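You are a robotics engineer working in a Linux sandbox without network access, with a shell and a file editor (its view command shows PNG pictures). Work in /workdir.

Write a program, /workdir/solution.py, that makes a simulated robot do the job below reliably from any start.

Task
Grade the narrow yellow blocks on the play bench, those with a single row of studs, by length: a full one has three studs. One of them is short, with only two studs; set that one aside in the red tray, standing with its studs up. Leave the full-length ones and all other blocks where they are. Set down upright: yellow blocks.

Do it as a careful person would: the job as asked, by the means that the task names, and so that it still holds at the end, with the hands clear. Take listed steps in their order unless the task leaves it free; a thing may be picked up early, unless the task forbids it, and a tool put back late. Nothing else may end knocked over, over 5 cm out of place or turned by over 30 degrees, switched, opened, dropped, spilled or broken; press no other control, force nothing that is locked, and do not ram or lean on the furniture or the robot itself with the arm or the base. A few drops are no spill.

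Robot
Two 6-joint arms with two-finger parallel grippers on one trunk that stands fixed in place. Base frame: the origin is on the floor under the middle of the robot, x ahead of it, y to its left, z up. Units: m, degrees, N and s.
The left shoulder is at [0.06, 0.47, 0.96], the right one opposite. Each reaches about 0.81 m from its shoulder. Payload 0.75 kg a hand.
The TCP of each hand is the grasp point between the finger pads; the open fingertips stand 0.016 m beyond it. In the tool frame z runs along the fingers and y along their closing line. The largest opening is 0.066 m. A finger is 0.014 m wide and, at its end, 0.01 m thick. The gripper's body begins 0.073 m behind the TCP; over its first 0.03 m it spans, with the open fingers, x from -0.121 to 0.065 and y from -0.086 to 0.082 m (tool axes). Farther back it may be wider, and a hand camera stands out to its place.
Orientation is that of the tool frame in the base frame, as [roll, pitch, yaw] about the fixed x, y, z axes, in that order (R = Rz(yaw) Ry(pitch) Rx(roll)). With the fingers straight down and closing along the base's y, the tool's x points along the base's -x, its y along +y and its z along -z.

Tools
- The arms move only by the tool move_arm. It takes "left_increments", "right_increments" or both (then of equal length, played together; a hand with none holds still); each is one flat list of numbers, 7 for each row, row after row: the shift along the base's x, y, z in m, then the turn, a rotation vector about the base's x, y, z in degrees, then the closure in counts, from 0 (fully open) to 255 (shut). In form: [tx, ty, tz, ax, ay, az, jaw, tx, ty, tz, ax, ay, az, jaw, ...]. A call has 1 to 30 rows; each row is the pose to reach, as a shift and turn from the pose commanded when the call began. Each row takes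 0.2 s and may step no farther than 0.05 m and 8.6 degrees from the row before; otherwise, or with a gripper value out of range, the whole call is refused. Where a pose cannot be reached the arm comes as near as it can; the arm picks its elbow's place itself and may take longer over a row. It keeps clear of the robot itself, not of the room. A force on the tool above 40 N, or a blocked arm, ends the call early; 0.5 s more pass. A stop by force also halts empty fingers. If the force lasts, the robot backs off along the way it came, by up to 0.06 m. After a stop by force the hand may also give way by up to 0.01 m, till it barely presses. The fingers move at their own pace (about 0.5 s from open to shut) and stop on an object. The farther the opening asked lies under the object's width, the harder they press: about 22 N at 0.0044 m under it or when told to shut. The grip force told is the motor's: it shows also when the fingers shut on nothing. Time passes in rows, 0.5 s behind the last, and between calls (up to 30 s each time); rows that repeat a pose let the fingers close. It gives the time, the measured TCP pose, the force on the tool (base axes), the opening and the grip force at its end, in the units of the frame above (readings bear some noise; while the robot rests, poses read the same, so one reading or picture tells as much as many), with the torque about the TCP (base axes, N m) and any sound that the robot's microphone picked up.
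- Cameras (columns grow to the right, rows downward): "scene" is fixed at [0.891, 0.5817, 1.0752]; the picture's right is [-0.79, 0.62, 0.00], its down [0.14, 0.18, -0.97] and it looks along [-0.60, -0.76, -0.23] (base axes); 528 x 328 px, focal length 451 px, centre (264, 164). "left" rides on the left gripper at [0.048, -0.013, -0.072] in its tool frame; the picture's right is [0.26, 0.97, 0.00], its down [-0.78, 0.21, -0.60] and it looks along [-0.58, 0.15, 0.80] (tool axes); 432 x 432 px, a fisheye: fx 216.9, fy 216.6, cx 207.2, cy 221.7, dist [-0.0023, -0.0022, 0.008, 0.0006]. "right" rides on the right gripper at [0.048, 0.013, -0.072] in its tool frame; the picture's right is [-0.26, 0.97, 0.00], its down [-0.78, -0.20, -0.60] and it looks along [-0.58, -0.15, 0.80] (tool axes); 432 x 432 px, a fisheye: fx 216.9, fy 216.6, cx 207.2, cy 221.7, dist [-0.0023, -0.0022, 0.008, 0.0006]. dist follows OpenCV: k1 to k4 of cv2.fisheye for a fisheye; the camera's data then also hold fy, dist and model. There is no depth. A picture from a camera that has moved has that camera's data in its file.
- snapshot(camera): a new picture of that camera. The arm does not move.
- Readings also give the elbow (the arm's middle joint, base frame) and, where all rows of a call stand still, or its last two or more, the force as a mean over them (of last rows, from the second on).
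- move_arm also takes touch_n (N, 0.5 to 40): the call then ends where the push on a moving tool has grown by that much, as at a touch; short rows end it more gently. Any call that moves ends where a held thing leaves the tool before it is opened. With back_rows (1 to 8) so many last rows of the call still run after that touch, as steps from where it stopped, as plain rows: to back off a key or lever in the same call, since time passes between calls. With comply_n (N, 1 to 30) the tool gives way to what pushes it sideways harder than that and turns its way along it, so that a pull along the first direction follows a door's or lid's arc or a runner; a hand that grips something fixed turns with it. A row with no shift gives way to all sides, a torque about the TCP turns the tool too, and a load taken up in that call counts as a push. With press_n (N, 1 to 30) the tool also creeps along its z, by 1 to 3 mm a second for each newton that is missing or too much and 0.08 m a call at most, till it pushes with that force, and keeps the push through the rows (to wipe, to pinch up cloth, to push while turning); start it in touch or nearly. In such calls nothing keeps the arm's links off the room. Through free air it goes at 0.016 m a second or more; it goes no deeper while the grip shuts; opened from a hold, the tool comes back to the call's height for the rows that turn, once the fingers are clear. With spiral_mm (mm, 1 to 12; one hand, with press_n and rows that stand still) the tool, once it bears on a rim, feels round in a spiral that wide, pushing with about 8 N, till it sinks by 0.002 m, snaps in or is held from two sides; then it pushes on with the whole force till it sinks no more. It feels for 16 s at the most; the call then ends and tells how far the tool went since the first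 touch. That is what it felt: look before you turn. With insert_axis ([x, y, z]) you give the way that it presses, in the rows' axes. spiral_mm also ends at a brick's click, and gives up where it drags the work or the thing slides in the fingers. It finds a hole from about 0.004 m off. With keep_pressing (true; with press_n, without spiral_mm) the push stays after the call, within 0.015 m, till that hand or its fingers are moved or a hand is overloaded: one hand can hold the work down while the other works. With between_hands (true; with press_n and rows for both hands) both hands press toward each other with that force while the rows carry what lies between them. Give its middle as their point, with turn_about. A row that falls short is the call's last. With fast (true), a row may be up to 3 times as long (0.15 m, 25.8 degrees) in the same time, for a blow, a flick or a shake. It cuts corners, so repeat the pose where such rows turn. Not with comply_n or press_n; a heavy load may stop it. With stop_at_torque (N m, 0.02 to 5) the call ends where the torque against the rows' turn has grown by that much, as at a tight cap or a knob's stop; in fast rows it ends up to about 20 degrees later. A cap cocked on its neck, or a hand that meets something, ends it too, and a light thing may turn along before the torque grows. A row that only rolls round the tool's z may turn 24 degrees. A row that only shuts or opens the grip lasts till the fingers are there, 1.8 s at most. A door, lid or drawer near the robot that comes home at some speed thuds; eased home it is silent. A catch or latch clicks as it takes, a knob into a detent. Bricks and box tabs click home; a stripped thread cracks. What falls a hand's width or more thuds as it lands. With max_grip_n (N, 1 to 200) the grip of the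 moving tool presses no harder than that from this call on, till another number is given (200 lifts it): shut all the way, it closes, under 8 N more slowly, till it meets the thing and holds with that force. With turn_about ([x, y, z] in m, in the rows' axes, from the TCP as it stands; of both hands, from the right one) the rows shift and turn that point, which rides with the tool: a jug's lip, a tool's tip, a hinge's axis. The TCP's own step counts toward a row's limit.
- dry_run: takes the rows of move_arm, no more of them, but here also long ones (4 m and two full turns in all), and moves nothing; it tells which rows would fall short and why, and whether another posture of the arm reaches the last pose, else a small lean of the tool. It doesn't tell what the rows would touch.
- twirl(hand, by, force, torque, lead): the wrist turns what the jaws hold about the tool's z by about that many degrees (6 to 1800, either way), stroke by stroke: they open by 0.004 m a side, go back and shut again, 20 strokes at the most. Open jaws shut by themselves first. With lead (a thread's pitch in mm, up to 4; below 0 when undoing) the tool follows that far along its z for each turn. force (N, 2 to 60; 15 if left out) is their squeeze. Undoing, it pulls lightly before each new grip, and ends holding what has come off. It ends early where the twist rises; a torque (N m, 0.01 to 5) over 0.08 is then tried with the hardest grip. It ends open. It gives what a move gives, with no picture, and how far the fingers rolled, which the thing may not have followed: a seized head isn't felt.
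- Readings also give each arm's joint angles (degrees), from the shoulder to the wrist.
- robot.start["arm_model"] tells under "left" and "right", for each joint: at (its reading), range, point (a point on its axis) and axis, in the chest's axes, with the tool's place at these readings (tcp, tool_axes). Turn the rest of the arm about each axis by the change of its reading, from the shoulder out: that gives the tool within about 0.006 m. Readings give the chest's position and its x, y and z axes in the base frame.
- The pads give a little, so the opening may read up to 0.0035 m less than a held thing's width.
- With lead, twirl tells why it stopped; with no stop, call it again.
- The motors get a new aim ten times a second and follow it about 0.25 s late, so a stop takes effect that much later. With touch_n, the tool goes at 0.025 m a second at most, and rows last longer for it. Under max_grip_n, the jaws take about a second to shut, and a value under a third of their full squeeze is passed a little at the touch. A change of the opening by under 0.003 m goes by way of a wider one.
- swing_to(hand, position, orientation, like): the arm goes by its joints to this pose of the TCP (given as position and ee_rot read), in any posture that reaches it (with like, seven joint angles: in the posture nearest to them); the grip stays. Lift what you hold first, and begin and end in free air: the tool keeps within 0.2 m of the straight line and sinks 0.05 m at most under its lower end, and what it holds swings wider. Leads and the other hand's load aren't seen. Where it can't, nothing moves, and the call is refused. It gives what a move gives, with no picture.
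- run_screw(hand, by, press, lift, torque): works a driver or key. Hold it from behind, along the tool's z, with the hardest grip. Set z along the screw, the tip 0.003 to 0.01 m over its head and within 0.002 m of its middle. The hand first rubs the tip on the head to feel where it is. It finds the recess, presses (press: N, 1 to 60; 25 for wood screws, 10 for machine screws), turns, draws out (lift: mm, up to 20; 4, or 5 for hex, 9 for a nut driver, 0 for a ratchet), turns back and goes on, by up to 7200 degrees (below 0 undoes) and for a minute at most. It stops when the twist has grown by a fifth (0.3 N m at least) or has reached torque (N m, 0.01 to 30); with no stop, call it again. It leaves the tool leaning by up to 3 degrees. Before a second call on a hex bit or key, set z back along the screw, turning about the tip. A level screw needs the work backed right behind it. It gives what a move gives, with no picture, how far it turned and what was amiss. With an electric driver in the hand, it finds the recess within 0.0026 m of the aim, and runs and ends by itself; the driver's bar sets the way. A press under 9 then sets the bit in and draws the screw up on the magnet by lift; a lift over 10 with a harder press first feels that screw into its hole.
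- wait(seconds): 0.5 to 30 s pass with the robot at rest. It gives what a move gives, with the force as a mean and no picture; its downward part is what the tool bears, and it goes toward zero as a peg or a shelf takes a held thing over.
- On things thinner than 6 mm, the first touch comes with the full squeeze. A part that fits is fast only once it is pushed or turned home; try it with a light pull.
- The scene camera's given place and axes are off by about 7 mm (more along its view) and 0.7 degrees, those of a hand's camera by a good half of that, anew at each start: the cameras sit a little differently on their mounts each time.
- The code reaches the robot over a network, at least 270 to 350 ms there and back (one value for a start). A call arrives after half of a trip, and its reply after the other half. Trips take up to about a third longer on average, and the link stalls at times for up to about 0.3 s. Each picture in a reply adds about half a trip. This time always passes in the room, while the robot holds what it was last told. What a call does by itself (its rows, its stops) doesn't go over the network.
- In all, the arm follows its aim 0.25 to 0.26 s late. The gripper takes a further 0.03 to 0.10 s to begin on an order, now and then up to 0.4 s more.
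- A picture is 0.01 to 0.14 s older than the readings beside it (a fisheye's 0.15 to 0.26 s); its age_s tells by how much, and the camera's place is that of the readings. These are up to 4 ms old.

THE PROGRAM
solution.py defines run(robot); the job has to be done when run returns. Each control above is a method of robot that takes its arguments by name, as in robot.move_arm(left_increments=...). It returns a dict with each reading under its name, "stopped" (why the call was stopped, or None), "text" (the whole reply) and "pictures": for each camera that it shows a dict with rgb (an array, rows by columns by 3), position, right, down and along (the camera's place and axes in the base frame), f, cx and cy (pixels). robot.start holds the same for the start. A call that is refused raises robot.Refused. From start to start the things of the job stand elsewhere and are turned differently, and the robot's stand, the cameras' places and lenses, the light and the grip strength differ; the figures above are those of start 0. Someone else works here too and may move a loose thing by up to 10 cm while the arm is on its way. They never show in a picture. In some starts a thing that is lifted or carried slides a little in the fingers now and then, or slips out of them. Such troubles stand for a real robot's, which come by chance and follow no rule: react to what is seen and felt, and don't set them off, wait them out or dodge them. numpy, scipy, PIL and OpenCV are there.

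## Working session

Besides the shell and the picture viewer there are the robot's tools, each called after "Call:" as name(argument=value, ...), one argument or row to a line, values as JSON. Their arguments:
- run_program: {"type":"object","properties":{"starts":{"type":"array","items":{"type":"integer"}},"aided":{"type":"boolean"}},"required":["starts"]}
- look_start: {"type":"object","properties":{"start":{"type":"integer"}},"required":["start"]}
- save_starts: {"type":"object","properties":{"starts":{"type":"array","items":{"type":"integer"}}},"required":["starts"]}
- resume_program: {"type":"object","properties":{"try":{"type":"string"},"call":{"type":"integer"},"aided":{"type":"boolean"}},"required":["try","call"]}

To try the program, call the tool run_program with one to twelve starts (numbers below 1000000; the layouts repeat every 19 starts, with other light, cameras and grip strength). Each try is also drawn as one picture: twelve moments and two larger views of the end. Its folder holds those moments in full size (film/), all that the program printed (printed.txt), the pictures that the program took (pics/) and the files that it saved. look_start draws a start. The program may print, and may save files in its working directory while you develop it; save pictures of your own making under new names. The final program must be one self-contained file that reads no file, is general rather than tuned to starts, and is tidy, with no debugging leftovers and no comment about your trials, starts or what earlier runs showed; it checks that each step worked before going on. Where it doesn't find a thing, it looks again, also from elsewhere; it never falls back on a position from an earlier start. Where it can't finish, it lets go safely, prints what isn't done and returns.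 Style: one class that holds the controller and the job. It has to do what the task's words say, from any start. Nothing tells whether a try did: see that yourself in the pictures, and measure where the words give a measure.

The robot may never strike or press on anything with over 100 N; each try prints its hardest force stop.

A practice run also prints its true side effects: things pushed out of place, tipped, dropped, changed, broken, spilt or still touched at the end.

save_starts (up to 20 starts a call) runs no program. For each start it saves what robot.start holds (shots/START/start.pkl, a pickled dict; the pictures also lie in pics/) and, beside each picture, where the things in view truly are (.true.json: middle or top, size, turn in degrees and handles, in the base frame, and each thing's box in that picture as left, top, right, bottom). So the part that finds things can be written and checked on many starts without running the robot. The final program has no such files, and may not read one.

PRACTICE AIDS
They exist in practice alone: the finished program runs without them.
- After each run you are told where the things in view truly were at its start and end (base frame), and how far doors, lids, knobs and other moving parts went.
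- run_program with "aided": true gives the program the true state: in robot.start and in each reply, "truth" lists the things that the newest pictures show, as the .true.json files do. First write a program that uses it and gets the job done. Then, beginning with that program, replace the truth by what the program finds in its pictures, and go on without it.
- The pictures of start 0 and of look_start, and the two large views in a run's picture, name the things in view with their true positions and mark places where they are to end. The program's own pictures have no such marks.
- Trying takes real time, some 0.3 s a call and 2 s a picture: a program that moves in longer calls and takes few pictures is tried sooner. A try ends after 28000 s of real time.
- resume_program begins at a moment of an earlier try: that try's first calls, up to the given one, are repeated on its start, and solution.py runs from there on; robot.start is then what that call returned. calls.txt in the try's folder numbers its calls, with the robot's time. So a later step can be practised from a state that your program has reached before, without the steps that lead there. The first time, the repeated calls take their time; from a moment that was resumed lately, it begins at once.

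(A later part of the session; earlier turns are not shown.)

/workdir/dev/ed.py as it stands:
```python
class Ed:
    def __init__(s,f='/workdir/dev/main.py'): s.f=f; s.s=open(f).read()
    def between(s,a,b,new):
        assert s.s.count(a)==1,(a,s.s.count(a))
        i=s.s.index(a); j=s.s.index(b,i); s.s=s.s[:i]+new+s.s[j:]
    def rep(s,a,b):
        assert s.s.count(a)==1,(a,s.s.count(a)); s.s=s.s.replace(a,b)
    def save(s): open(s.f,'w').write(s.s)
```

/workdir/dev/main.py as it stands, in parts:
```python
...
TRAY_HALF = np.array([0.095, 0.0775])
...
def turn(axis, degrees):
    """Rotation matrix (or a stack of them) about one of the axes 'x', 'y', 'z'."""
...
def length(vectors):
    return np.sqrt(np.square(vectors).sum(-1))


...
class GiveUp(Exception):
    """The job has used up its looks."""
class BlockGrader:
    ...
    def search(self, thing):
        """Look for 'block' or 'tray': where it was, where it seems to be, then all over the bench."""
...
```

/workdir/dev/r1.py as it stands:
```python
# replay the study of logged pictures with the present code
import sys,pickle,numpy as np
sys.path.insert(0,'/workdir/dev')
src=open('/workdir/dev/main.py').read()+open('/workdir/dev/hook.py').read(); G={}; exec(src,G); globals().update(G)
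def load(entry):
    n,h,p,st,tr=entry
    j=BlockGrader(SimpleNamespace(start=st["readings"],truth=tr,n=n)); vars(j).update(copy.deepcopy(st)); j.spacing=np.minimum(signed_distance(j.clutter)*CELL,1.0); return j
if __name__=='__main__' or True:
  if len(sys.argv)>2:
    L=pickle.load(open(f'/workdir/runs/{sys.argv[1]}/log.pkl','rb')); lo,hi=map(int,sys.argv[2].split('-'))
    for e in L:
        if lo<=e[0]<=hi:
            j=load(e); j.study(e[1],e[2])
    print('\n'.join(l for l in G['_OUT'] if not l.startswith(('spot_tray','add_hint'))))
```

Call:
run_program(
  starts=[1,4,6,8,9,14],
  aided=true,
)

```text
start 1: the program ran to its end; ended at 389 s after 153 calls; force stops 0; side effects: none; picture: runs/017_start1/film.png
truly, at the start (base frame, m): two-stud block middle [0.334, -0.119, 0.789], turned 106.0 degrees; tray red top [0.342, 0.138, 0.764], turned -53.0 degrees; sorting tray middle [0.342, 0.138, 0.785], turned -53.0 degrees; three-stud block middle [0.355, -0.29, 0.789], turned -90.0 degrees; sorting tray middle [0.555, 0.19, 0.785], turned -91.0 degrees; eight-stud block middle [0.535, -0.157, 0.789], turned -102.0 degrees; square block middle [0.541, -0.024, 0.789], turned -42.0 degrees; square block middle [0.527, -0.291, 0.789], turned -53.0 degrees; square block middle [0.649, -0.032, 0.789], turned -70.0 degrees; three-stud block middle [0.65, -0.162, 0.789], turned -127.0 degrees; three-stud block middle [0.326, -0.46, 0.776], turned -90.0 degrees; two-stud block middle [0.647, -0.264, 0.789], turned -90.0 degrees; two-stud block middle [0.543, -0.395, 0.776], turned -92.0 degrees; sorting tray middle [0.735, 0.19, 0.785], turned -89.0 degrees
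truly, at the end (base frame, m): two-stud block middle [0.342, 0.135, 0.793], turned -42.0 degrees; tray red top [0.342, 0.138, 0.764], turned -53.0 degrees; three-stud block middle [0.326, -0.46, 0.776], turned -90.0 degrees; three-stud block middle [0.355, -0.29, 0.789], turned -90.0 degrees; square block middle [0.532, -0.516, 0.789], turned -42.0 degrees; two-stud block middle [0.543, -0.395, 0.776], turned -92.0 degrees; square block middle [0.527, -0.291, 0.789], turned -53.0 degrees; eight-stud block middle [0.533, -0.64, 0.789], turned -47.0 degrees; sorting tray middle [0.342, 0.138, 0.785], turned -53.0 degrees
STAGED neighbour block [0.409, -0.288, 0.789] yaw -96.0 tilt 0 true gap 18
Done: the short yellow block stands upright in the red tray.
calls 153 looks 14 clock 388.9 picks ['True', 'True', 'True', 'True'] lowers ['True', 'True', 'True'] stops 0

start 4: the program ran to its end; ended at 590 s after 186 calls; force stops 0; side effects: block yellowx2 tipped; picture: runs/017_start4/film.png
truly, at the start (base frame, m): two-stud block middle [0.333, -0.105, 0.789], turned -117.0 degrees; tray red top [0.378, 0.142, 0.764], turned -79.0 degrees; sorting tray middle [0.378, 0.142, 0.785], turned -79.0 degrees; three-stud block middle [0.405, -0.34, 0.789], turned -90.0 degrees; eight-stud block middle [0.585, -0.207, 0.789], turned -102.0 degrees; square block middle [0.591, -0.074, 0.789], turned -42.0 degrees; square block middle [0.577, -0.341, 0.789], turned -53.0 degrees; square block middle [0.699, -0.082, 0.789], turned -70.0 degrees
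truly, at the end (base frame, m): two-stud block middle [0.369, 0.096, 0.78], turned -24.0 degrees; tray red top [0.377, 0.141, 0.764], turned -79.0 degrees; three-stud block middle [0.376, -0.51, 0.776], turned -90.0 degrees; three-stud block middle [0.405, -0.34, 0.789], turned -90.0 degrees; square block middle [0.577, -0.341, 0.789], turned -53.0 degrees; two-stud block middle [0.593, -0.445, 0.776], turned -92.0 degrees; square block middle [0.582, -0.566, 0.789], turned -42.0 degrees; sorting tray middle [0.377, 0.141, 0.785], turned -79.0 degrees
truly, parts that move: left bench drawer slides from 0 (shut) to 360 (open) mm: 0 at the start, 0 to 0 on the way, 0 at the end; middle bench drawer slides from 0 (shut) to 360 (open) mm: 0 at the start, 0 to 0 on the way, 0 at the end
STAGED slipped block [0.593, -0.445, 0.776] yaw -92.0 tilt 90
Not done: the short yellow block does not stand in the red tray; no safe way to take the block on was found.
calls 186 looks 45 clock 590.0 picks ['True', 'True', 'True'] lowers [] stops 3

start 6: the program ran to its end; ended at 388 s after 104 calls; force stops 0; side effects: none; picture: runs/017_start6/film.png
truly, at the start (base frame, m): two-stud block middle [0.404, -0.152, 0.789], turned 31.0 degrees; tray red top [0.386, 0.146, 0.764], turned -144.0 degrees; sorting tray middle [0.386, 0.146, 0.785], turned -144.0 degrees; three-stud block middle [0.455, -0.34, 0.789], turned -90.0 degrees; sorting tray middle [0.655, 0.14, 0.785], turned -91.0 degrees; left bench drawer middle [0.523, 0.095, 0.632], slid to 0.0 (shut 0.0, open 0.36); square block middle [0.641, -0.074, 0.789], turned -42.0 degrees; eight-stud block middle [0.635, -0.207, 0.789], turned -102.0 degrees; square block middle [0.627, -0.341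, 0.789], turned -53.0 degrees; three-stud block middle [0.426, -0.51, 0.776], turned -90.0 degrees
truly, at the end (base frame, m): two-stud block middle [0.416, -0.351, 0.789], turned -100.0 degrees; tray red top [0.386, 0.146, 0.764], turned -144.0 degrees; three-stud block middle [0.426, -0.51, 0.776], turned -90.0 degrees; three-stud block middle [0.456, -0.34, 0.789], turned -91.0 degrees; sorting tray middle [0.386, 0.146, 0.785], turned -144.0 degrees
truly, parts that move: left bench drawer slides from 0 (shut) to 360 (open) mm: 0 at the start, 0 to 0 on the way, 0 at the end; middle bench drawer slides from 0 (shut) to 360 (open) mm: 0 at the start, 0 to 0 on the way, 0 at the end
STAGED neighbour block [0.416, -0.351, 0.789] yaw -100.0 tilt 0 true gap 2
Not done: the short yellow block does not stand in the red tray; the block was not found.
calls 104 looks 28 clock 387.9 picks ['True'] lowers ['True'] stops 0

start 8: the program ran to its end; ended at 375 s after 139 calls; force stops 0; side effects: none; picture: runs/017_start8/film.png
truly, at the start (base frame, m): two-stud block middle [0.48, -0.155, 0.789], turned 47.0 degrees; tray red top [0.404, 0.005, 0.764], turned 81.0 degrees; three-stud block middle [0.455, -0.34, 0.789], turned -90.0 degrees; sorting tray middle [0.404, 0.005, 0.785], turned 81.0 degrees; three-stud block middle [0.426, -0.51, 0.776], turned -90.0 degrees; square block middle [0.627, -0.341, 0.789], turned -53.0 degrees; eight-stud block middle [0.635, -0.207, 0.789], turned -102.0 degrees; two-stud block middle [0.643, -0.445, 0.776], turned -92.0 degrees; square block middle [0.641, -0.074, 0.789], turned -42.0 degrees; sorting tray middle [0.655, 0.14, 0.785], turned -91.0 degrees; square block middle [0.632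, -0.566, 0.789], turned -42.0 degrees; two-stud block middle [0.747, -0.314, 0.789], turned -90.0 degrees; left bench drawer middle [0.523, 0.095, 0.632], slid to 0.0 (shut 0.0, open 0.36); three-stud block middle [0.75, -0.212, 0.789], turned -127.0 degrees; three-stud block middle [0.749, -0.425, 0.776], turned -118.0 degrees
truly, at the end (base frame, m): two-stud block middle [0.409, 0.004, 0.793], turned 163.0 degrees; tray red top [0.405, 0.006, 0.764], turned 81.0 degrees; three-stud block middle [0.426, -0.51, 0.776], turned -90.0 degrees; three-stud block middle [0.455, -0.34, 0.789], turned -90.0 degrees
truly, parts that move: left bench drawer slides from 0 (shut) to 360 (open) mm: 0 at the start, 0 to 0 on the way, 0 at the end; middle bench drawer slides from 0 (shut) to 360 (open) mm: 0 at the start, 0 to 0 on the way, 0 at the end
STAGED neighbour block [0.402, -0.345, 0.789] yaw 86.0 tilt 0 true gap 18
Done: the short yellow block stands upright in the red tray.
calls 139 looks 17 clock 374.4 picks ['True', 'False', 'True', 'True'] lowers ['True', 'True'] stops 0

start 9: the program ran to its end; ended at 1006 s after 230 calls; force stops 0; side effects: none; picture: runs/017_start9/film.png
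truly, at the start (base frame, m): two-stud block middle [0.346, -0.14, 0.789], turned 170.0 degrees; tray red top [0.319, 0.072, 0.764], turned -102.0 degrees; sorting tray middle [0.319, 0.072, 0.785], turned -102.0 degrees; three-stud block middle [0.405, -0.29, 0.789], turned -90.0 degrees; square block middle [0.591, -0.024, 0.789], turned -42.0 degrees; sorting tray middle [0.605, 0.19, 0.785], turned -91.0 degrees; eight-stud block middle [0.585, -0.157, 0.789], turned -102.0 degrees
truly, at the end (base frame, m): two-stud block middle [0.324, 0.079, 0.793], turned -107.0 degrees; tray red top [0.319, 0.072, 0.764], turned -102.0 degrees; three-stud block middle [0.376, -0.46, 0.776], turned -90.0 degrees; three-stud block middle [0.403, -0.292, 0.789], turned -89.0 degrees; square block middle [0.582, -0.516, 0.789], turned -42.0 degrees; two-stud block middle [0.593, -0.395, 0.776], turned -92.0 degrees; square block middle [0.577, -0.291, 0.789], turned -53.0 degrees
STAGED slipped block [0.47, -0.191, 0.776] yaw 42.0 tilt 90
Done: the short yellow block stands upright in the red tray.
calls 230 looks 34 clock 1005.7 picks ['True', 'True', 'True', 'True', 'True', 'True'] lowers ['True', 'True', 'True', 'True', 'True'] stops 1

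start 14: the program ran to its end; ended at 600 s after 196 calls; force stops 0; side effects: none; picture: runs/017_start14/film.png
truly, at the start (base frame, m): two-stud block middle [0.449, -0.109, 0.789], turned -110.0 degrees; tray red top [0.433, 0.128, 0.764], turned 166.0 degrees; sorting tray middle [0.433, 0.128, 0.785], turned 166.0 degrees; three-stud block middle [0.505, -0.34, 0.789], turned -90.0 degrees; sorting tray middle [0.705, 0.14, 0.785], turned -91.0 degrees
truly, at the end (base frame, m): two-stud block middle [0.435, 0.131, 0.793], turned 89.0 degrees; tray red top [0.433, 0.128, 0.764], turned 166.0 degrees; three-stud block middle [0.476, -0.51, 0.776], turned -90.0 degrees; three-stud block middle [0.505, -0.34, 0.789], turned -90.0 degrees
truly, parts that move: left bench drawer slides from 0 (shut) to 360 (open) mm: 0 at the start, 0 to 0 on the way, 0 at the end; middle bench drawer slides from 0 (shut) to 360 (open) mm: 0 at the start, 0 to 0 on the way, 0 at the end
STAGED neighbour block [0.452, -0.336, 0.789] yaw 82.0 tilt 0 true gap 16
Done: the short yellow block stands upright in the red tray.
calls 196 looks 34 clock 599.7 picks ['True', 'True', 'True', 'True'] lowers ['True', 'False', 'True', 'True'] stops 0
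```

```bash
cd /workdir; cat > dev/sum.sh <<'E'
#!/bin/bash
# compact trace
grep -v '^study\|add_hint\|spot_tray' runs/$1/trace.txt | awk '/^choose_/{c=$0; next} /^spot_block/{b=$0; next} /STOPPED|thud/{print; next} /^   #/{m=$0; next} /^grip/{print b; print c; print m; print; next} /^lower/{print c; print m; print; next} /^search/{print b; print; next} /used|reach_round/{next} {print}' | cut -c1-170
E
chmod +x dev/sum.sh; for s in 4 14; do echo "=== $s"; dev/sum.sh 017_start$s; done
```

```text
=== 4
spot_block upright [332 -105 764] yaw 62 c6 o0.97 f1.00 b1.00 s56 lean[-1.1 1.2] ERR[-1 -0] -1 tilt 0 
search == True (2.1s)
spot_block upright [329 -108 762] yaw 64 c10 o0.98 f1.00 b1.00 s84 lean[-0.2 1.2] ERR[-4 -3] 1 tilt 0 
choose_grasp hand=left needs=block cost=0.7[0 0 59] [329 -108 821] tilt 23 roll -0 yaw -26 gap 52 
   #16 mv l rows 4 t=50.3 [328 -108 820] cmd [0 0 0] F [5.2 -18.3 7.8] w 0.0599  
grip == True 
move FAILED to [460 -345 901] 
move FAILED to [460 -345 901] 
move FAILED to [460 -345 901] 
move FAILED to [460 -345 901] 
move FAILED to [460 -345 901] 
move FAILED to [460 -345 901] 
move FAILED to [460 -345 901] 
move FAILED to [460 -345 901] 
move FAILED to [460 -345 901] 
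STAGED slipped block [0.593, -0.445, 0.776] yaw -92.0 tilt 90
   #89 mv l rows 13 t=174.2 [440 126 902] cmd [32 -325 -17] F [17.1 -16.1 -1.5] w 0.0001 STOPPED stopped in row 11 (left hand): the held thing left the tool; the commande
spot_block on its side [381 186 768] yaw 97 c16 o0.96 f1.00 b1.00 s45 lean[-2.1 -0.9] ERR[5 -8] -0 tilt 90 
search == True (48.9s)
spot_block on its side [376 192 765] yaw 98 c15 o0.98 f1.00 b1.00 s93 lean[-0.4 -1.0] ERR[-0 -2] 1 tilt 90 
choose_grasp hand=left needs=block cost=70.5[16 6 29] [378 176 788] tilt 15 roll 0 yaw 98 gap 15 (3.4s)
   #122 mv l rows 4 t=286.7 [378 177 788] cmd [0 0 0] F [-5.1 5.9 4.5] w 0.0568  
grip == True 
   #123 mv l rows 7 t=289.6 [379 174 880] cmd [4 -4 111] F [-3.7 3.8 -2.0] w 0.0002 STOPPED stopped in row 7 (left hand): the held thing left the tool; the commanded pose
spot_block on its side [390 104 769] yaw 75 c13 o0.97 f0.99 b1.00 s66 lean[1.7 1.4] ERR[-4 2] 1 tilt 90 
search == True (3.9s)
spot_block on its side [393 96 767] yaw 75 c24 o0.98 f0.99 b0.93 s92 lean[-0.6 1.3] ERR[-1 -6] 1 tilt 90 (1.7s)
choose_grasp hand=left needs=block cost=168.3[-16 6 29] [398 112 789] tilt 0 roll -0 yaw -105 gap 2 (5.7s)
   #142 mv l rows 4 t=343.5 [397 113 788] cmd [0 0 0] F [-1.4 0.6 5.8] w 0.0570  
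grip == True 
   #143 mv l rows 7 t=346.7 [399 111 880] cmd [5 -5 115] F [7.1 -6.3 1.5] w 0.0001 STOPPED stopped in row 7 (left hand): the held thing left the tool; the commanded pose 
spot_block on its side [364 89 771] yaw 157 c21 o0.96 f0.99 b0.98 s67 lean[-1.8 2.6] ERR[-5 -7] 1 tilt 90 (2.6s)
search == True (4.2s)
spot_block on its side [361 98 769] yaw 156 c30 o0.96 f0.99 b0.97 s66 lean[2.4 3.1] ERR[-8 2] 0 tilt 90 (2.3s)
search == True (3.8s)
spot_block on its side [360 96 768] yaw 157 c32 o0.95 f0.99 b0.99 s65 lean[1.3 3.6] ERR[-9 -0] 1 tilt 90 (2.6s)
search == True (4.1s)
spot_block on its side [360 99 769] yaw 156 c37 o0.95 f0.99 b0.97 s65 lean[2.5 3.6] ERR[-9 3] 0 tilt 90 (2.4s)
search == True (3.9s)
spot_block on its side [359 99 769] yaw 157 c34 o0.95 f0.99 b0.97 s65 lean[2.8 4.2] ERR[-10 3] 1 tilt 90 (2.6s)
search == True (4.1s)
spot_block on its side [358 99 768] yaw 157 c38 o0.95 f0.99 b1.00 s65 lean[2.7 4.5] ERR[-11 3] 1 tilt 90 (2.3s)
search == True (3.6s)
spot_block on its side [365 97 769] yaw 156 c26 o0.96 f0.99 b0.97 s67 lean[2.1 1.5] ERR[-4 1] 0 tilt 90 (2.4s)
search == True (3.9s)
spot_block on its side [363 97 768] yaw 156 c31 o0.96 f0.99 b0.98 s67 lean[1.9 2.6] ERR[-6 1] 0 tilt 90 (2.1s)
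search == True (3.5s)
spot_block on its side [365 98 770] yaw 156 c25 o0.96 f0.99 b0.98 s68 lean[2.1 1.4] ERR[-4 2] 0 tilt 90 (1.6s)
search == True (2.9s)
spot_block on its side [361 99 769] yaw 156 c31 o0.95 f0.99 b0.99 s67 lean[3.0 3.2] ERR[-8 3] 0 tilt 90 (2.5s)
search == True (3.8s)
spot_block on its side [359 99 768] yaw 157 c42 o0.95 f0.99 b0.99 s65 lean[2.9 4.4] ERR[-10 3] 1 tilt 90 (2.2s)
search == True (3.6s)
spot_block on its side [357 99 768] yaw 157 c41 o0.95 f0.99 b1.00 s64 lean[2.5 4.8] ERR[-12 3] 1 tilt 90 (1.7s)
search == True (3.2s)
spot_block on its side [365 97 769] yaw 156 c24 o0.96 f0.99 b0.97 s66 lean[2.0 1.6] ERR[-4 1] -0 tilt 90 (1.8s)
search == True (3.2s)
=== 14
spot_block upright [450 -111 760] yaw 71 c6 o0.98 f1.00 b1.00 s57 lean[2.6 2.2] ERR[1 -2] 1 tilt 0 
search == True (1.7s)
spot_block upright [452 -106 763] yaw 71 c20 o0.98 f1.00 b1.00 s96 lean[-0.3 0.5] ERR[3 3] 1 tilt 0 (1.8s)
choose_grasp hand=right needs=block cost=1.9[0 0 59] [452 -106 822] tilt 38 roll -0 yaw -19 gap 55 
   #16 mv r rows 4 t=47.3 [453 -107 823] cmd [0 0 0] F [-6.2 -9.7 3.0] w 0.0598  
grip == True 
choose_grasp hand=right needs=block cost=1.9[0 0 59] [452 -106 822] tilt 38 roll -0 yaw -19 gap 55 
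   #33 mv r rows 1 t=79.2 [455 -338 828] cmd [0 0 7] F [-0.2 1.5 12.8] w 0.0598  
lower == True 
STAGED neighbour block [0.452, -0.336, 0.789] yaw 82.0 tilt 0 true gap 16
RESTART
spot_block upright [449 -339 762] yaw 83 c28 o0.96 f0.99 b1.00 s54 lean[2.5 1.8] ERR[-3 -3] 1 tilt 0 (2.8s)
search == True (79.3s)
spot_block upright [455 -340 763] yaw 84 c108 o0.59 f1.00 b0.73 s54 lean[0.9 -0.4] ERR[3 -4] 2 tilt 0 (4.2s)
search == True (5.1s)
spot_block upright [451 -334 757] yaw 84 c24 o0.97 f0.99 b1.00 s69 lean[0.7 0.9] ERR[-1 2] 2 tilt 0 (2.6s)
choose_way_out == [-4.5000000e-02  5.5109106e-18  0.0000000e+00] 
   #102 mv r rows 4 t=360.1 [451 -333 818] cmd [0 0 0] F [-1.1 -0.2 8.6] w 0.0599  
grip == True 
spot_block upright [413 -336 760] yaw 84 c8 o0.98 f1.00 b1.00 s59 lean[1.5 -1.0] ERR[2 -3] 2 tilt 0 (2.6s)
search == True (3.3s)
spot_block upright [414 -332 759] yaw 84 c12 o0.98 f1.00 b1.00 s83 lean[1.0 -0.7] ERR[3 1] 2 tilt 0 (3.0s)
choose_grasp hand=right needs=block cost=3.2[0 0 27] [414 -332 786] tilt 0 roll -0 yaw 84 gap 23 (4.6s)
   #129 mv r rows 4 t=427.4 [412 -333 785] cmd [0 0 0] F [1.1 -0.4 4.6] w 0.0321  
grip == True 
move FAILED to [400 -10 812] 
choose_stand hand=right rest=upright needs=None cost=3.1 [400 -10 786] tilt 0 roll -0 yaw 90 gap 25 (3.1s)
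   #137 mv r rows 3 t=452.7 [399 -12 804] cmd [2 2 16] F [19.6 27.3 -3.7] w 0.0321  
lower == False 
choose_stand hand=right rest=upright needs=None cost=3.1 [400 -10 786] tilt 0 roll -0 yaw 90 gap 25 (3.0s)
   #154 mv r rows 1 t=486.2 [400 -11 786] cmd [0 0 7] F [-3.1 -3.8 5.8] w 0.0321  
lower == True 
spot_block upright [402 -9 760] yaw 88 c6 o0.98 f1.00 b1.00 s59 lean[0.4 1.2] ERR[4 1] -1 tilt 0 (1.8s)
search == True (3.4s)
spot_block upright [397 -13 764] yaw 88 c16 o0.98 f1.00 b1.00 s88 lean[1.4 0.2] ERR[-1 -3] -1 tilt 0 (7.9s)
choose_grasp hand=left needs=block cost=0.1[0 0 27] [397 -13 791] tilt 7 roll 0 yaw -92 gap 31 (4.2s)
   #172 mv l rows 4 t=546.5 [398 -13 789] cmd [0 0 0] F [-4.8 6.8 3.9] w 0.0320  
grip == True 
choose_stand hand=left rest=upright needs=tray cost=0.0 [435 128 799] tilt 7 roll -0 yaw -90 gap 33 (2.9s)
   #190 mv l rows 1 t=583.3 [435 128 798] cmd [0 0 9] F [-8.4 7.0 8.2] w 0.0316  
lower == True 
spot_block upright [433 130 766] yaw 90 c20 o0.97 f0.99 b1.00 s56 lean[-0.5 2.4] ERR[-2 -1] 1 tilt 0 (2.0s)
search == True (3.3s)
```

```bash
cd /workdir; export OMP_NUM_THREADS=1; cat > dev/p4.py <<'E'
import sys; a=sys.argv[1:]; sys.argv=sys.argv[:1]
exec(open('/workdir/dev/r1.py').read())
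import glob,re
def xy(t): return np.array((t.get('centre') or t['top'])[:2])
def box(t,half):
    g=np.array([(x,y) for x in np.linspace(-1,1,41) for y in (-1,1)]+[(x,y) for y in np.linspace(-1,1,41) for x in (-1,1)])*half
    return xy(t)+g@turn('z',t['yaw'])[:2,:2].T
for f in sorted(glob.glob('/workdir/runs/*/log.pkl')):
    try: L=pickle.load(open(f,'rb')); tr=open(f[:-7]+'trace.txt').read()
    except Exception as x: continue
    m=re.search(r'#(\d+) mv[^\n]*w 0\.0[23]\d\d|#(\d+) mv[^\n]*w 0\.059',tr); first=int(m.group(1) or m.group(2)) if m else 999
    seen={}; pos=None
    for e in L:
        if len(e)<5 or not e[4]: continue
        cur={}
        for t in e[4]:
            if t['name']=='tray red': cur['tray']=t
            if t['name']=='two-stud block' and (xy(t)[0]<.64 and xy(t)[1]>-.3 and (('blk' not in seen) or length(xy(t)-xy(seen['blk']))<.12)) and 'blk' not in cur and e[0]<first: cur['blk']=t
            if t['name']=='three-stud block' and t['yaw']==-90 and t.get('tilt')==0: cur['full']=t
        for k,t in cur.items():
            if k in seen and length(xy(t)-xy(seen[k]))>.02:
                o={**seen,**cur}
                gaps=[round(1000*length(box(t,[.033,.0165])[:,None]-box(o[q],h)[None]).min()) for q,h in(('tray',TRAY_HALF),('full',[.0495,.0165])) if q in o and k=='blk']
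                r=e[3]['readings']
                print(f[14:-8],k,'#%d->#%d'%(last,e[0]),xy(seen[k]),xy(t),'d %.0f'%(1000*length(xy(t)-xy(seen[k]))),'yaw',seen[k]['yaw'],t['yaw'],'gaps',gaps,'tcp',pos,r[e[1]+'_position'])
        seen.update(cur); last=e[0]; pos=e[3]['readings'][e[1]+'_position']
E
python dev/p4.py; ls runs | wc -l
```

```text
004_start9 blk #6->#8 [ 0.346 -0.14 ] [ 0.324 -0.073] d 71 yaw 170.0 -179.0 gaps [22, 155] tcp [0.3422, -0.1441, 0.8761] [0.3392, -0.14, 0.8407]
005_start0 blk #5->#7 [ 0.53  -0.188] [ 0.492 -0.253] d 75 yaw -113.0 -114.0 gaps [283, 87] tcp [0.5482, -0.1873, 0.9105] [0.5288, -0.1902, 0.8704]
006_start4 blk #3->#6 [ 0.333 -0.105] [ 0.389 -0.127] d 60 yaw -117.0 -124.0 gaps [136, 127] tcp [0.3296, -0.0956, 0.9075] [0.3454, -0.0614, 0.8639]
008_start12 blk #3->#6 [ 0.348 -0.051] [ 0.416 -0.049] d 68 yaw 66.0 54.0 gaps [107, 109] tcp [0.3497, -0.048, 0.9052] [0.3591, -0.0366, 0.8681]
008_start13 blk #3->#7 [ 0.363 -0.105] [ 0.437 -0.158] d 91 yaw 120.0 118.0 gaps [140, 96] tcp [0.3804, -0.122, 0.9112] [0.345, -0.0682, 0.8658]
008_start4 blk #3->#6 [ 0.333 -0.105] [ 0.339 -0.016] d 89 yaw -117.0 -125.0 gaps [18, 244] tcp [0.335, -0.0981, 0.9074] [0.3465, -0.0632, 0.8676]
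008_start6 blk #3->#5 [ 0.404 -0.152] [ 0.493 -0.124] d 93 yaw 31.0 31.0 gaps [185, 135] tcp [0.4098, -0.1421, 0.9054] [0.406, -0.1556, 0.8768]
008_start7 blk #3->#5 [ 0.396 -0.117] [ 0.345 -0.186] d 86 yaw 7.0 -12.0 gaps [272, 72] tcp [0.4144, -0.1208, 0.9056] [0.4153, -0.1166, 0.8829]
009_start10 blk #3->#5 [ 0.453 -0.063] [ 0.367 -0.084] d 89 yaw 84.0 72.0 gaps [56, 137] tcp [0.4473, -0.0699, 0.9071] [0.4475, -0.1116, 0.8854]
009_start11 blk #7->#10 [ 0.524 -0.016] [0.604 0.017] d 87 yaw 11.0 11.0 gaps [59, 193] tcp [0.4484, -0.0309, 0.88] [0.4984, -0.0167, 0.8468]
009_start15 blk #3->#5 [ 0.435 -0.141] [ 0.342 -0.154] d 94 yaw -10.0 -6.0 gaps [46, 118] tcp [0.4247, -0.1453, 0.9052] [0.4265, -0.1485, 0.8886]
009_start18 blk #5->#7 [ 0.462 -0.18 ] [ 0.48  -0.264] d 86 yaw -66.0 -70.0 gaps [122, 48] tcp [0.4629, -0.16, 0.8768] [0.4538, -0.172, 0.8291]
011_start3 blk #5->#7 [ 0.422 -0.089] [ 0.389 -0.163] d 81 yaw -108.0 -110.0 gaps [217, 104] tcp [0.4294, -0.0788, 0.8792] [0.4256, -0.0878, 0.8383]
012_start9 blk #5->#7 [ 0.346 -0.14 ] [ 0.325 -0.237] d 99 yaw 170.0 157.0 gaps [184, 27] tcp [0.348, -0.1296, 0.919] [0.3417, -0.1413, 0.8767]
013_start10 blk #8->#21 [ 0.453 -0.063] [ 0.528 -0.127] d 99 yaw 84.0 73.0 gaps [129, 92] tcp [0.4576, -0.0705, 0.8739] [0.46, -0.0687, 0.9197]
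013_start18 blk #5->#8 [ 0.462 -0.18 ] [ 0.409 -0.174] d 53 yaw -66.0 -66.0 gaps [36, 80] tcp [0.4724, -0.1702, 0.9193] [0.4636, -0.1785, 0.8757]
013_start9 blk #7->#32 [ 0.346 -0.14 ] [ 0.398 -0.136] d 52 yaw 170.0 170.0 gaps [77, 83] tcp [0.3431, -0.1414, 0.8771] [0.3442, -0.14, 0.9136]
014_start0 blk #3->#5 [ 0.53  -0.188] [ 0.525 -0.256] d 68 yaw -113.0 -114.0 gaps [277, 56] tcp [0.536, -0.1802, 0.9032] [0.5133, -0.2286, 0.8757]
014_start10 blk #3->#5 [ 0.453 -0.063] [ 0.391 -0.109] d 77 yaw 84.0 72.0 gaps [73, 104] tcp [0.4508, -0.0705, 0.9068] [0.4512, -0.1085, 0.877]
014_start16 blk #3->#5 [ 0.432 -0.108] [ 0.44  -0.168] d 61 yaw -61.0 -61.0 gaps [160, 36] tcp [0.4512, -0.1066, 0.904] [0.4591, -0.152, 0.8696]
015_start15 blk #5->#7 [ 0.435 -0.141] [ 0.384 -0.138] d 51 yaw -10.0 -9.0 gaps [25, 131] tcp [0.4482, -0.1491, 0.8894] [0.4341, -0.1486, 0.8467]
017_start9 blk #28->#39 [ 0.346 -0.14 ] [ 0.367 -0.13 ] d 23 yaw 170.0 0.0 gaps [76, 94] tcp [0.4543, -0.2043, 0.8389] [0.3454, -0.1311, 0.9239]
017_start9 blk #62->#74 [ 0.365 -0.126] [ 0.351 -0.167] d 43 yaw 1.0 -99.0 gaps [99, 47] tcp [0.3824, -0.1266, 0.8439] [0.3524, -0.1907, 0.9217]
017_start9 blk #74->#77 [ 0.351 -0.167] [ 0.378 -0.072] d 99 yaw -99.0 -101.0 gaps [1, 133] tcp [0.3524, -0.1907, 0.9217] [0.3786, -0.0962, 0.8925]
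017_start9 blk #115->#117 [ 0.377 -0.055] [ 0.462 -0.131] d 114 yaw -5.0 -169.0 gaps [99, 88] tcp [0.5001, -0.1189, 0.9521] [0.4653, -0.1303, 0.8931]
017_start9 blk #154->#165 [ 0.461 -0.129] [ 0.383 -0.17 ] d 88 yaw 106.0 139.0 gaps [99, 36] tcp [0.4569, -0.1363, 0.8674] [0.3771, -0.1735, 0.9581]
79
```

```bash
cd /workdir; export OMP_NUM_THREADS=1; cat > dev/e9.py <<'E'
import sys; sys.path.insert(0,'/workdir/dev')
from ed import Ed
e=Ed()
e.rep('''class GiveUp(Exception):
    """The job has used up its looks."""


''','')
e.rep('            raise GiveUp\n','            raise TimeoutError("the job took too many looks")\n')
e.rep('''        except (GiveUp, self.robot.Refused):
            done = False
''','''        except (TimeoutError, self.robot.Refused) as error:
            done, self.trouble = False, str(error)
''')
e.rep('plane[hull - 0].T','plane[hull].T')
e.save()
E
python dev/e9.py; awk 'length>118{print FILENAME": "FNR": "length}' dev/main.py; python -m pyflakes dev/main.py 2>&1 | head; python - <<'E'
import re
s=open('/workdir/dev/main.py').read()
names=set(re.findall(r'def (\w+)',s))|set(re.findall(r'^([A-Z_]+)\b',s,re.M))|set(re.findall(r'self\.(\w+) =',s))
for n in sorted(names):
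    if len(re.findall(r'\b'+n+r'\b',s))<2: print('unused',n)
E
```

```text
dev/main.py: 837: 119
python3.13: No module named pyflakes
unused __init__
```

```bash
cd /workdir; python - <<'E'
import sys; sys.path.insert(0,'dev')
from ed import Ed
e=Ed(); e.rep('''"""Least distance of a shape from the things about, for each pose; its first tips points may near the bench."""''','''"""For each pose of a shape, its least distance from the things about.

        So many of its first points as tips says may come near the bench.
        """'''); e.save()
E
cp dev/main.py dev/main_v6.py; cp dev/main.py solution.py
```

```text
(no output)
```

Call:
run_program(
  starts=[1007,1008,1009,1010,1011,1012,1013,1014,1015,1016],
)

```text
start 1007: the program ran to its end; ended at 246 s after 97 calls; force stops 0; side effects: none; picture: runs/018_start1007/film.png
truly, at the start (base frame, m): two-stud block middle [0.53, -0.188, 0.789], turned -113.0 degrees; tray red top [0.562, 0.138, 0.764], turned 165.0 degrees; sorting tray middle [0.562, 0.138, 0.785], turned 165.0 degrees; three-stud block middle [0.605, -0.34, 0.789], turned -90.0 degrees; three-stud block middle [0.576, -0.51, 0.776], turned -90.0 degrees
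truly, at the end (base frame, m): two-stud block middle [0.575, 0.147, 0.793], turned 78.0 degrees; tray red top [0.562, 0.138, 0.764], turned 165.0 degrees; three-stud block middle [0.576, -0.51, 0.776], turned -90.0 degrees; three-stud block middle [0.605, -0.34, 0.789], turned -90.0 degrees
truly, parts that move: middle bench drawer slides from 0 (shut) to 360 (open) mm: 0 at the start, 0 to 0 on the way, 0 at the end; left bench drawer slides from 0 (shut) to 360 (open) mm: 0 at the start, 0 to 0 on the way, 0 at the end
Done: the short yellow block stands upright in the red tray.

start 1008: the program ran to its end; ended at 112 s after 41 calls; force stops 0; side effects: none; picture: runs/018_start1008/film.png
truly, at the start (base frame, m): two-stud block middle [0.334, -0.119, 0.789], turned 106.0 degrees; tray red top [0.342, 0.138, 0.764], turned -53.0 degrees; three-stud block middle [0.355, -0.29, 0.789], turned -90.0 degrees; eight-stud block middle [0.535, -0.157, 0.789], turned -102.0 degrees; square block middle [0.527, -0.291, 0.789], turned -53.0 degrees; square block middle [0.541, -0.024, 0.789], turned -42.0 degrees; sorting tray middle [0.342, 0.138, 0.785], turned -53.0 degrees; three-stud block middle [0.65, -0.162, 0.789], turned -127.0 degrees; two-stud block middle [0.647, -0.264, 0.789], turned -90.0 degrees; two-stud block middle [0.543, -0.395, 0.776], turned -92.0 degrees; sorting tray middle [0.555, 0.19, 0.785], turned -91.0 degrees; square block middle [0.649, -0.032, 0.789], turned -70.0 degrees; three-stud block middle [0.326, -0.46, 0.776], turned -90.0 degrees; three-stud block middle [0.649, -0.375, 0.776], turned -118.0 degrees; eight-stud block middle [0.763, -0.15, 0.789], turned -63.0 degrees; square block middle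 [0.532, -0.516, 0.789], turned -42.0 degrees
truly, at the end (base frame, m): two-stud block middle [0.344, 0.144, 0.793], turned 108.0 degrees; tray red top [0.342, 0.138, 0.764], turned -53.0 degrees; three-stud block middle [0.326, -0.46, 0.776], turned -90.0 degrees; three-stud block middle [0.355, -0.29, 0.789], turned -90.0 degrees; square block middle [0.532, -0.516, 0.789], turned -42.0 degrees; two-stud block middle [0.543, -0.395, 0.776], turned -92.0 degrees; square block middle [0.527, -0.291, 0.789], turned -53.0 degrees; eight-stud block middle [0.533, -0.64, 0.789], turned -47.0 degrees; sorting tray middle [0.342, 0.138, 0.785], turned -53.0 degrees
Done: the short yellow block stands upright in the red tray.

start 1009: the program ran to its end; ended at 122 s after 45 calls; force stops 0; side effects: none; picture: runs/018_start1009/film.png
truly, at the start (base frame, m): two-stud block middle [0.573, -0.26, 0.789], turned 78.0 degrees; tray red top [0.433, 0.063, 0.764], turned -170.0 degrees; three-stud block middle [0.505, -0.44, 0.789], turned -90.0 degrees; sorting tray middle [0.433, 0.063, 0.785], turned -170.0 degrees; eight-stud block middle [0.685, -0.307, 0.789], turned -102.0 degrees; three-stud block middle [0.476, -0.61, 0.776], turned -90.0 degrees; square block middle [0.677, -0.441, 0.789], turned -53.0 degrees; square block middle [0.691, -0.174, 0.789], turned -42.0 degrees
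truly, at the end (base frame, m): two-stud block middle [0.407, 0.058, 0.793], turned 45.0 degrees; tray red top [0.435, 0.066, 0.764], turned -170.0 degrees; three-stud block middle [0.505, -0.44, 0.789], turned -90.0 degrees; three-stud block middle [0.476, -0.61, 0.776], turned -90.0 degrees
truly, parts that move: left bench drawer slides from 0 (shut) to 360 (open) mm: 0 at the start, 0 to 0 on the way, 0 at the end; middle bench drawer slides from 0 (shut) to 360 (open) mm: 0 at the start, 0 to 0 on the way, 0 at the end
Done: the short yellow block stands upright in the red tray.

start 1010: the program ran to its end; ended at 187 s after 70 calls; force stops 0; side effects: none; picture: runs/018_start1010/film.png
truly, at the start (base frame, m): two-stud block middle [0.422, -0.089, 0.789], turned -108.0 degrees; tray red top [0.476, 0.199, 0.764], turned 43.0 degrees; sorting tray middle [0.476, 0.199, 0.785], turned 43.0 degrees; sorting tray middle [0.705, 0.19, 0.785], turned -91.0 degrees; three-stud block middle [0.505, -0.29, 0.789], turned -90.0 degrees; left bench drawer middle [0.573, 0.145, 0.632], slid to 0.0 (shut 0.0, open 0.36)
truly, at the end (base frame, m): two-stud block middle [0.48, 0.198, 0.793], turned -135.0 degrees; tray red top [0.476, 0.199, 0.764], turned 43.0 degrees; three-stud block middle [0.476, -0.46, 0.776], turned -90.0 degrees; three-stud block middle [0.505, -0.29, 0.789], turned -90.0 degrees; sorting tray middle [0.476, 0.199, 0.785], turned 43.0 degrees
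truly, parts that move: left bench drawer slides from 0 (shut) to 360 (open) mm: 0 at the start, 0 to 0 on the way, 0 at the end; middle bench drawer slides from 0 (shut) to 360 (open) mm: 0 at the start, 0 to 0 on the way, 0 at the end
Done: the short yellow block stands upright in the red tray.

start 1011: the program ran to its end; ended at 130 s after 47 calls; force stops 0; side effects: none; picture: runs/018_start1011/film.png
truly, at the start (base frame, m): two-stud block middle [0.333, -0.105, 0.789], turned -117.0 degrees; tray red top [0.378, 0.142, 0.764], turned -79.0 degrees; sorting tray middle [0.378, 0.142, 0.785], turned -79.0 degrees; sorting tray middle [0.605, 0.14, 0.785], turned -91.0 degrees; three-stud block middle [0.405, -0.34, 0.789], turned -90.0 degrees; square block middle [0.591, -0.074, 0.789], turned -42.0 degrees; eight-stud block middle [0.585, -0.207, 0.789], turned -102.0 degrees
truly, at the end (base frame, m): two-stud block middle [0.38, 0.135, 0.793], turned -149.0 degrees; tray red top [0.378, 0.141, 0.764], turned -79.0 degrees; three-stud block middle [0.376, -0.51, 0.776], turned -90.0 degrees; three-stud block middle [0.405, -0.34, 0.789], turned -90.0 degrees; square block middle [0.577, -0.341, 0.789], turned -53.0 degrees; square block middle [0.582, -0.566, 0.789], turned -42.0 degrees; two-stud block middle [0.593, -0.445, 0.776], turned -92.0 degrees; sorting tray middle [0.378, 0.141, 0.785], turned -79.0 degrees
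Done: the short yellow block stands upright in the red tray.

start 1012: the program ran to its end; ended at 274 s after 92 calls; force stops 0; side effects: none; picture: runs/018_start1012/film.png
truly, at the start (base frame, m): two-stud block middle [0.47, -0.125, 0.789], turned -75.0 degrees; tray red top [0.427, 0.182, 0.764], turned 49.0 degrees; sorting tray middle [0.427, 0.182, 0.785], turned 49.0 degrees; three-stud block middle [0.455, -0.29, 0.789], turned -90.0 degrees; sorting tray middle [0.655, 0.19, 0.785], turned -91.0 degrees; eight-stud block middle [0.635, -0.157, 0.789], turned -102.0 degrees; square block middle [0.641, -0.024, 0.789], turned -42.0 degrees; square block middle [0.627, -0.291, 0.789], turned -53.0 degrees; three-stud block middle [0.426, -0.46, 0.776], turned -90.0 degrees
truly, at the end (base frame, m): two-stud block middle [0.43, 0.184, 0.793], turned -23.0 degrees; tray red top [0.427, 0.182, 0.764], turned 49.0 degrees; three-stud block middle [0.426, -0.46, 0.776], turned -90.0 degrees; three-stud block middle [0.455, -0.29, 0.789], turned -90.0 degrees; sorting tray middle [0.427, 0.182, 0.785], turned 49.0 degrees
Done: the short yellow block stands upright in the red tray.

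start 1013: the program ran to its end; ended at 205 s after 78 calls; force stops 0; side effects: none; picture: runs/018_start1013/film.png
truly, at the start (base frame, m): two-stud block middle [0.404, -0.152, 0.789], turned 31.0 degrees; tray red top [0.386, 0.146, 0.764], turned -145.0 degrees; sorting tray middle [0.386, 0.146, 0.785], turned -145.0 degrees; three-stud block middle [0.455, -0.34, 0.789], turned -90.0 degrees; eight-stud block middle [0.635, -0.207, 0.789], turned -102.0 degrees; square block middle [0.641, -0.074, 0.789], turned -42.0 degrees
truly, at the end (base frame, m): two-stud block middle [0.385, 0.147, 0.793], turned -11.0 degrees; tray red top [0.386, 0.146, 0.764], turned -145.0 degrees; three-stud block middle [0.426, -0.51, 0.776], turned -90.0 degrees; three-stud block middle [0.455, -0.34, 0.789], turned -90.0 degrees; sorting tray middle [0.386, 0.146, 0.785], turned -145.0 degrees; square block middle [0.627, -0.341, 0.789], turned -53.0 degrees
Done: the short yellow block stands upright in the red tray.

start 1014: the program ran to its end; ended at 237 s after 85 calls; force stops 0; side effects: none; picture: runs/018_start1014/film.png
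truly, at the start (base frame, m): two-stud block middle [0.396, -0.117, 0.789], turned 7.0 degrees; tray red top [0.463, 0.196, 0.764], turned -89.0 degrees; sorting tray middle [0.463, 0.196, 0.785], turned -89.0 degrees; three-stud block middle [0.455, -0.29, 0.789], turned -90.0 degrees; eight-stud block middle [0.635, -0.157, 0.789], turned -102.0 degrees; square block middle [0.641, -0.024, 0.789], turned -42.0 degrees; sorting tray middle [0.655, 0.19, 0.785], turned -91.0 degrees; square block middle [0.627, -0.291, 0.789], turned -53.0 degrees
truly, at the end (base frame, m): two-stud block middle [0.462, 0.196, 0.793], turned 35.0 degrees; tray red top [0.463, 0.196, 0.764], turned -89.0 degrees; three-stud block middle [0.426, -0.46, 0.776], turned -90.0 degrees; three-stud block middle [0.455, -0.29, 0.789], turned -90.0 degrees; sorting tray middle [0.463, 0.196, 0.785], turned -89.0 degrees; square block middle [0.632, -0.516, 0.789], turned -42.0 degrees
Done: the short yellow block stands upright in the red tray.

start 1015: the program ran to its end; ended at 172 s after 54 calls; force stops 0; side effects: none; picture: runs/018_start1015/film.png
truly, at the start (base frame, m): two-stud block middle [0.48, -0.155, 0.789], turned 47.0 degrees; tray red top [0.404, 0.005, 0.764], turned 81.0 degrees; sorting tray middle [0.404, 0.005, 0.785], turned 81.0 degrees; three-stud block middle [0.455, -0.34, 0.789], turned -90.0 degrees; square block middle [0.641, -0.074, 0.789], turned -42.0 degrees; sorting tray middle [0.655, 0.14, 0.785], turned -91.0 degrees; eight-stud block middle [0.635, -0.207, 0.789], turned -102.0 degrees; three-stud block middle [0.426, -0.51, 0.776], turned -90.0 degrees; square block middle [0.627, -0.341, 0.789], turned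 -53.0 degrees
truly, at the end (base frame, m): two-stud block middle [0.417, 0.015, 0.793], turned 70.0 degrees; tray red top [0.404, 0.005, 0.764], turned 81.0 degrees; three-stud block middle [0.426, -0.51, 0.776], turned -90.0 degrees; three-stud block middle [0.455, -0.34, 0.789], turned -90.0 degrees
Done: the short yellow block stands upright in the red tray.

start 1016: the program ran to its end; ended at 126 s after 42 calls; force stops 0; side effects: none; picture: runs/018_start1016/film.png
truly, at the start (base frame, m): two-stud block middle [0.346, -0.14, 0.789], turned 170.0 degrees; tray red top [0.319, 0.072, 0.764], turned -102.0 degrees; sorting tray middle [0.319, 0.072, 0.785], turned -102.0 degrees; three-stud block middle [0.405, -0.29, 0.789], turned -90.0 degrees; square block middle [0.591, -0.024, 0.789], turned -42.0 degrees; sorting tray middle [0.605, 0.19, 0.785], turned -91.0 degrees; eight-stud block middle [0.585, -0.157, 0.789], turned -102.0 degrees; square block middle [0.577, -0.291, 0.789], turned -53.0 degrees; three-stud block middle [0.376, -0.46, 0.776], turned -90.0 degrees
truly, at the end (base frame, m): two-stud block middle [0.317, 0.06, 0.793], turned 180.0 degrees; tray red top [0.319, 0.072, 0.764], turned -102.0 degrees; three-stud block middle [0.376, -0.46, 0.776], turned -90.0 degrees; three-stud block middle [0.405, -0.29, 0.789], turned -90.0 degrees; square block middle [0.582, -0.516, 0.789], turned -42.0 degrees; two-stud block middle [0.593, -0.395, 0.776], turned -92.0 degrees; square block middle [0.577, -0.291, 0.789], turned -53.0 degrees; eight-stud block middle [0.583, -0.64, 0.789], turned -47.0 degrees
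Done: the short yellow block stands upright in the red tray.
```

View /workdir/runs/018_start1009/film.png

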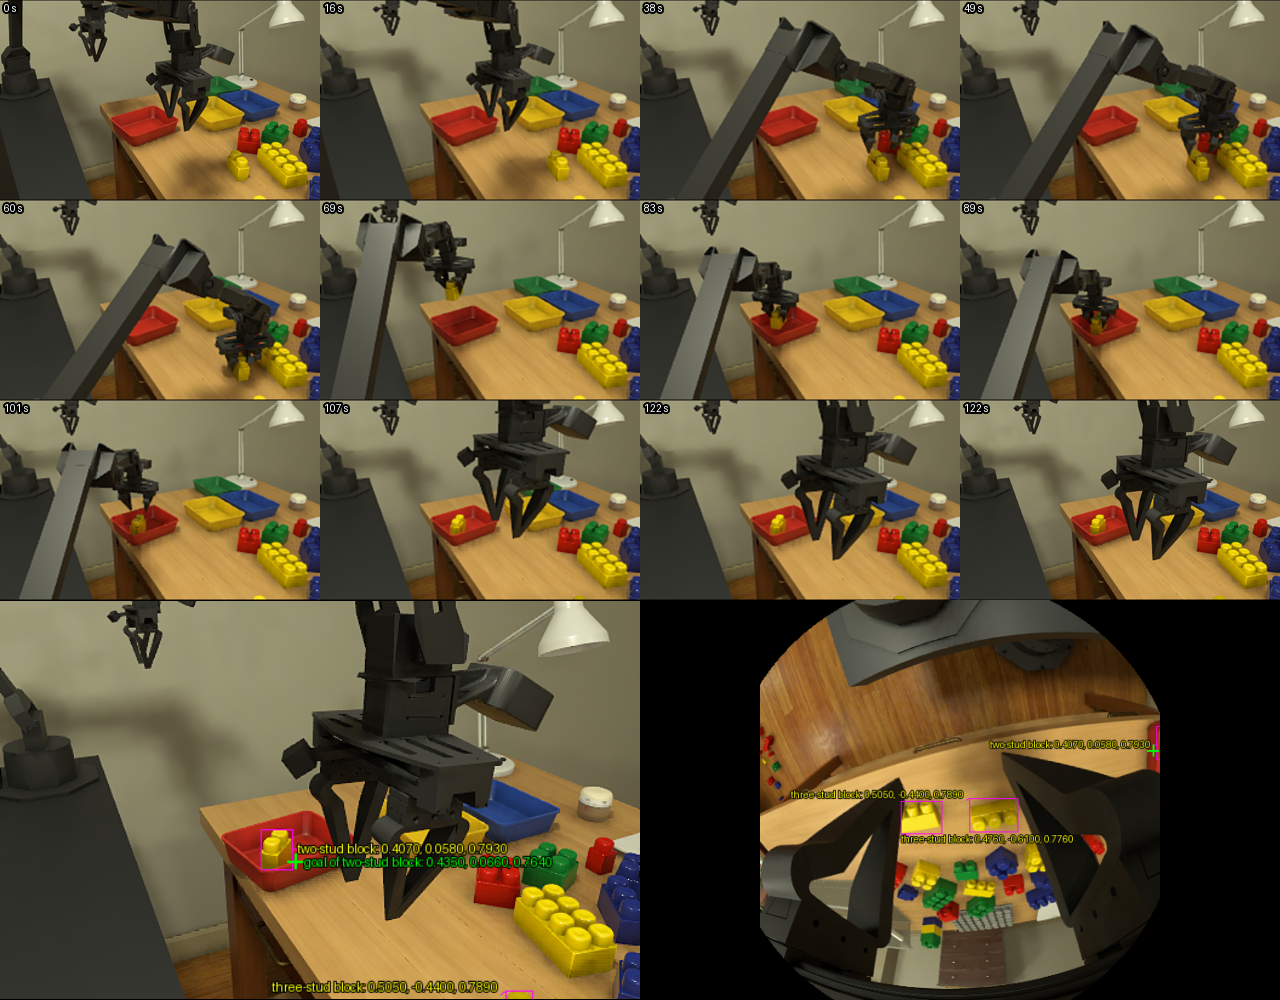

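```bash
cd /workdir; ls runs/018_start1009 runs/018_start1009/film; cat dev/main.py dev/hook.py > solution.py
```

```text
runs/018_start1009:
calls.txt
film
film.png
pics
printed.txt
solution.py

runs/018_start1009/film:
00_0s.png
01_16s.png
02_38s.png
03_49s.png
04_60s.png
05_69s.png
06_83s.png
07_89s.png
08_101s.png
09_107s.png
10_122s.png
11_122s.png
```

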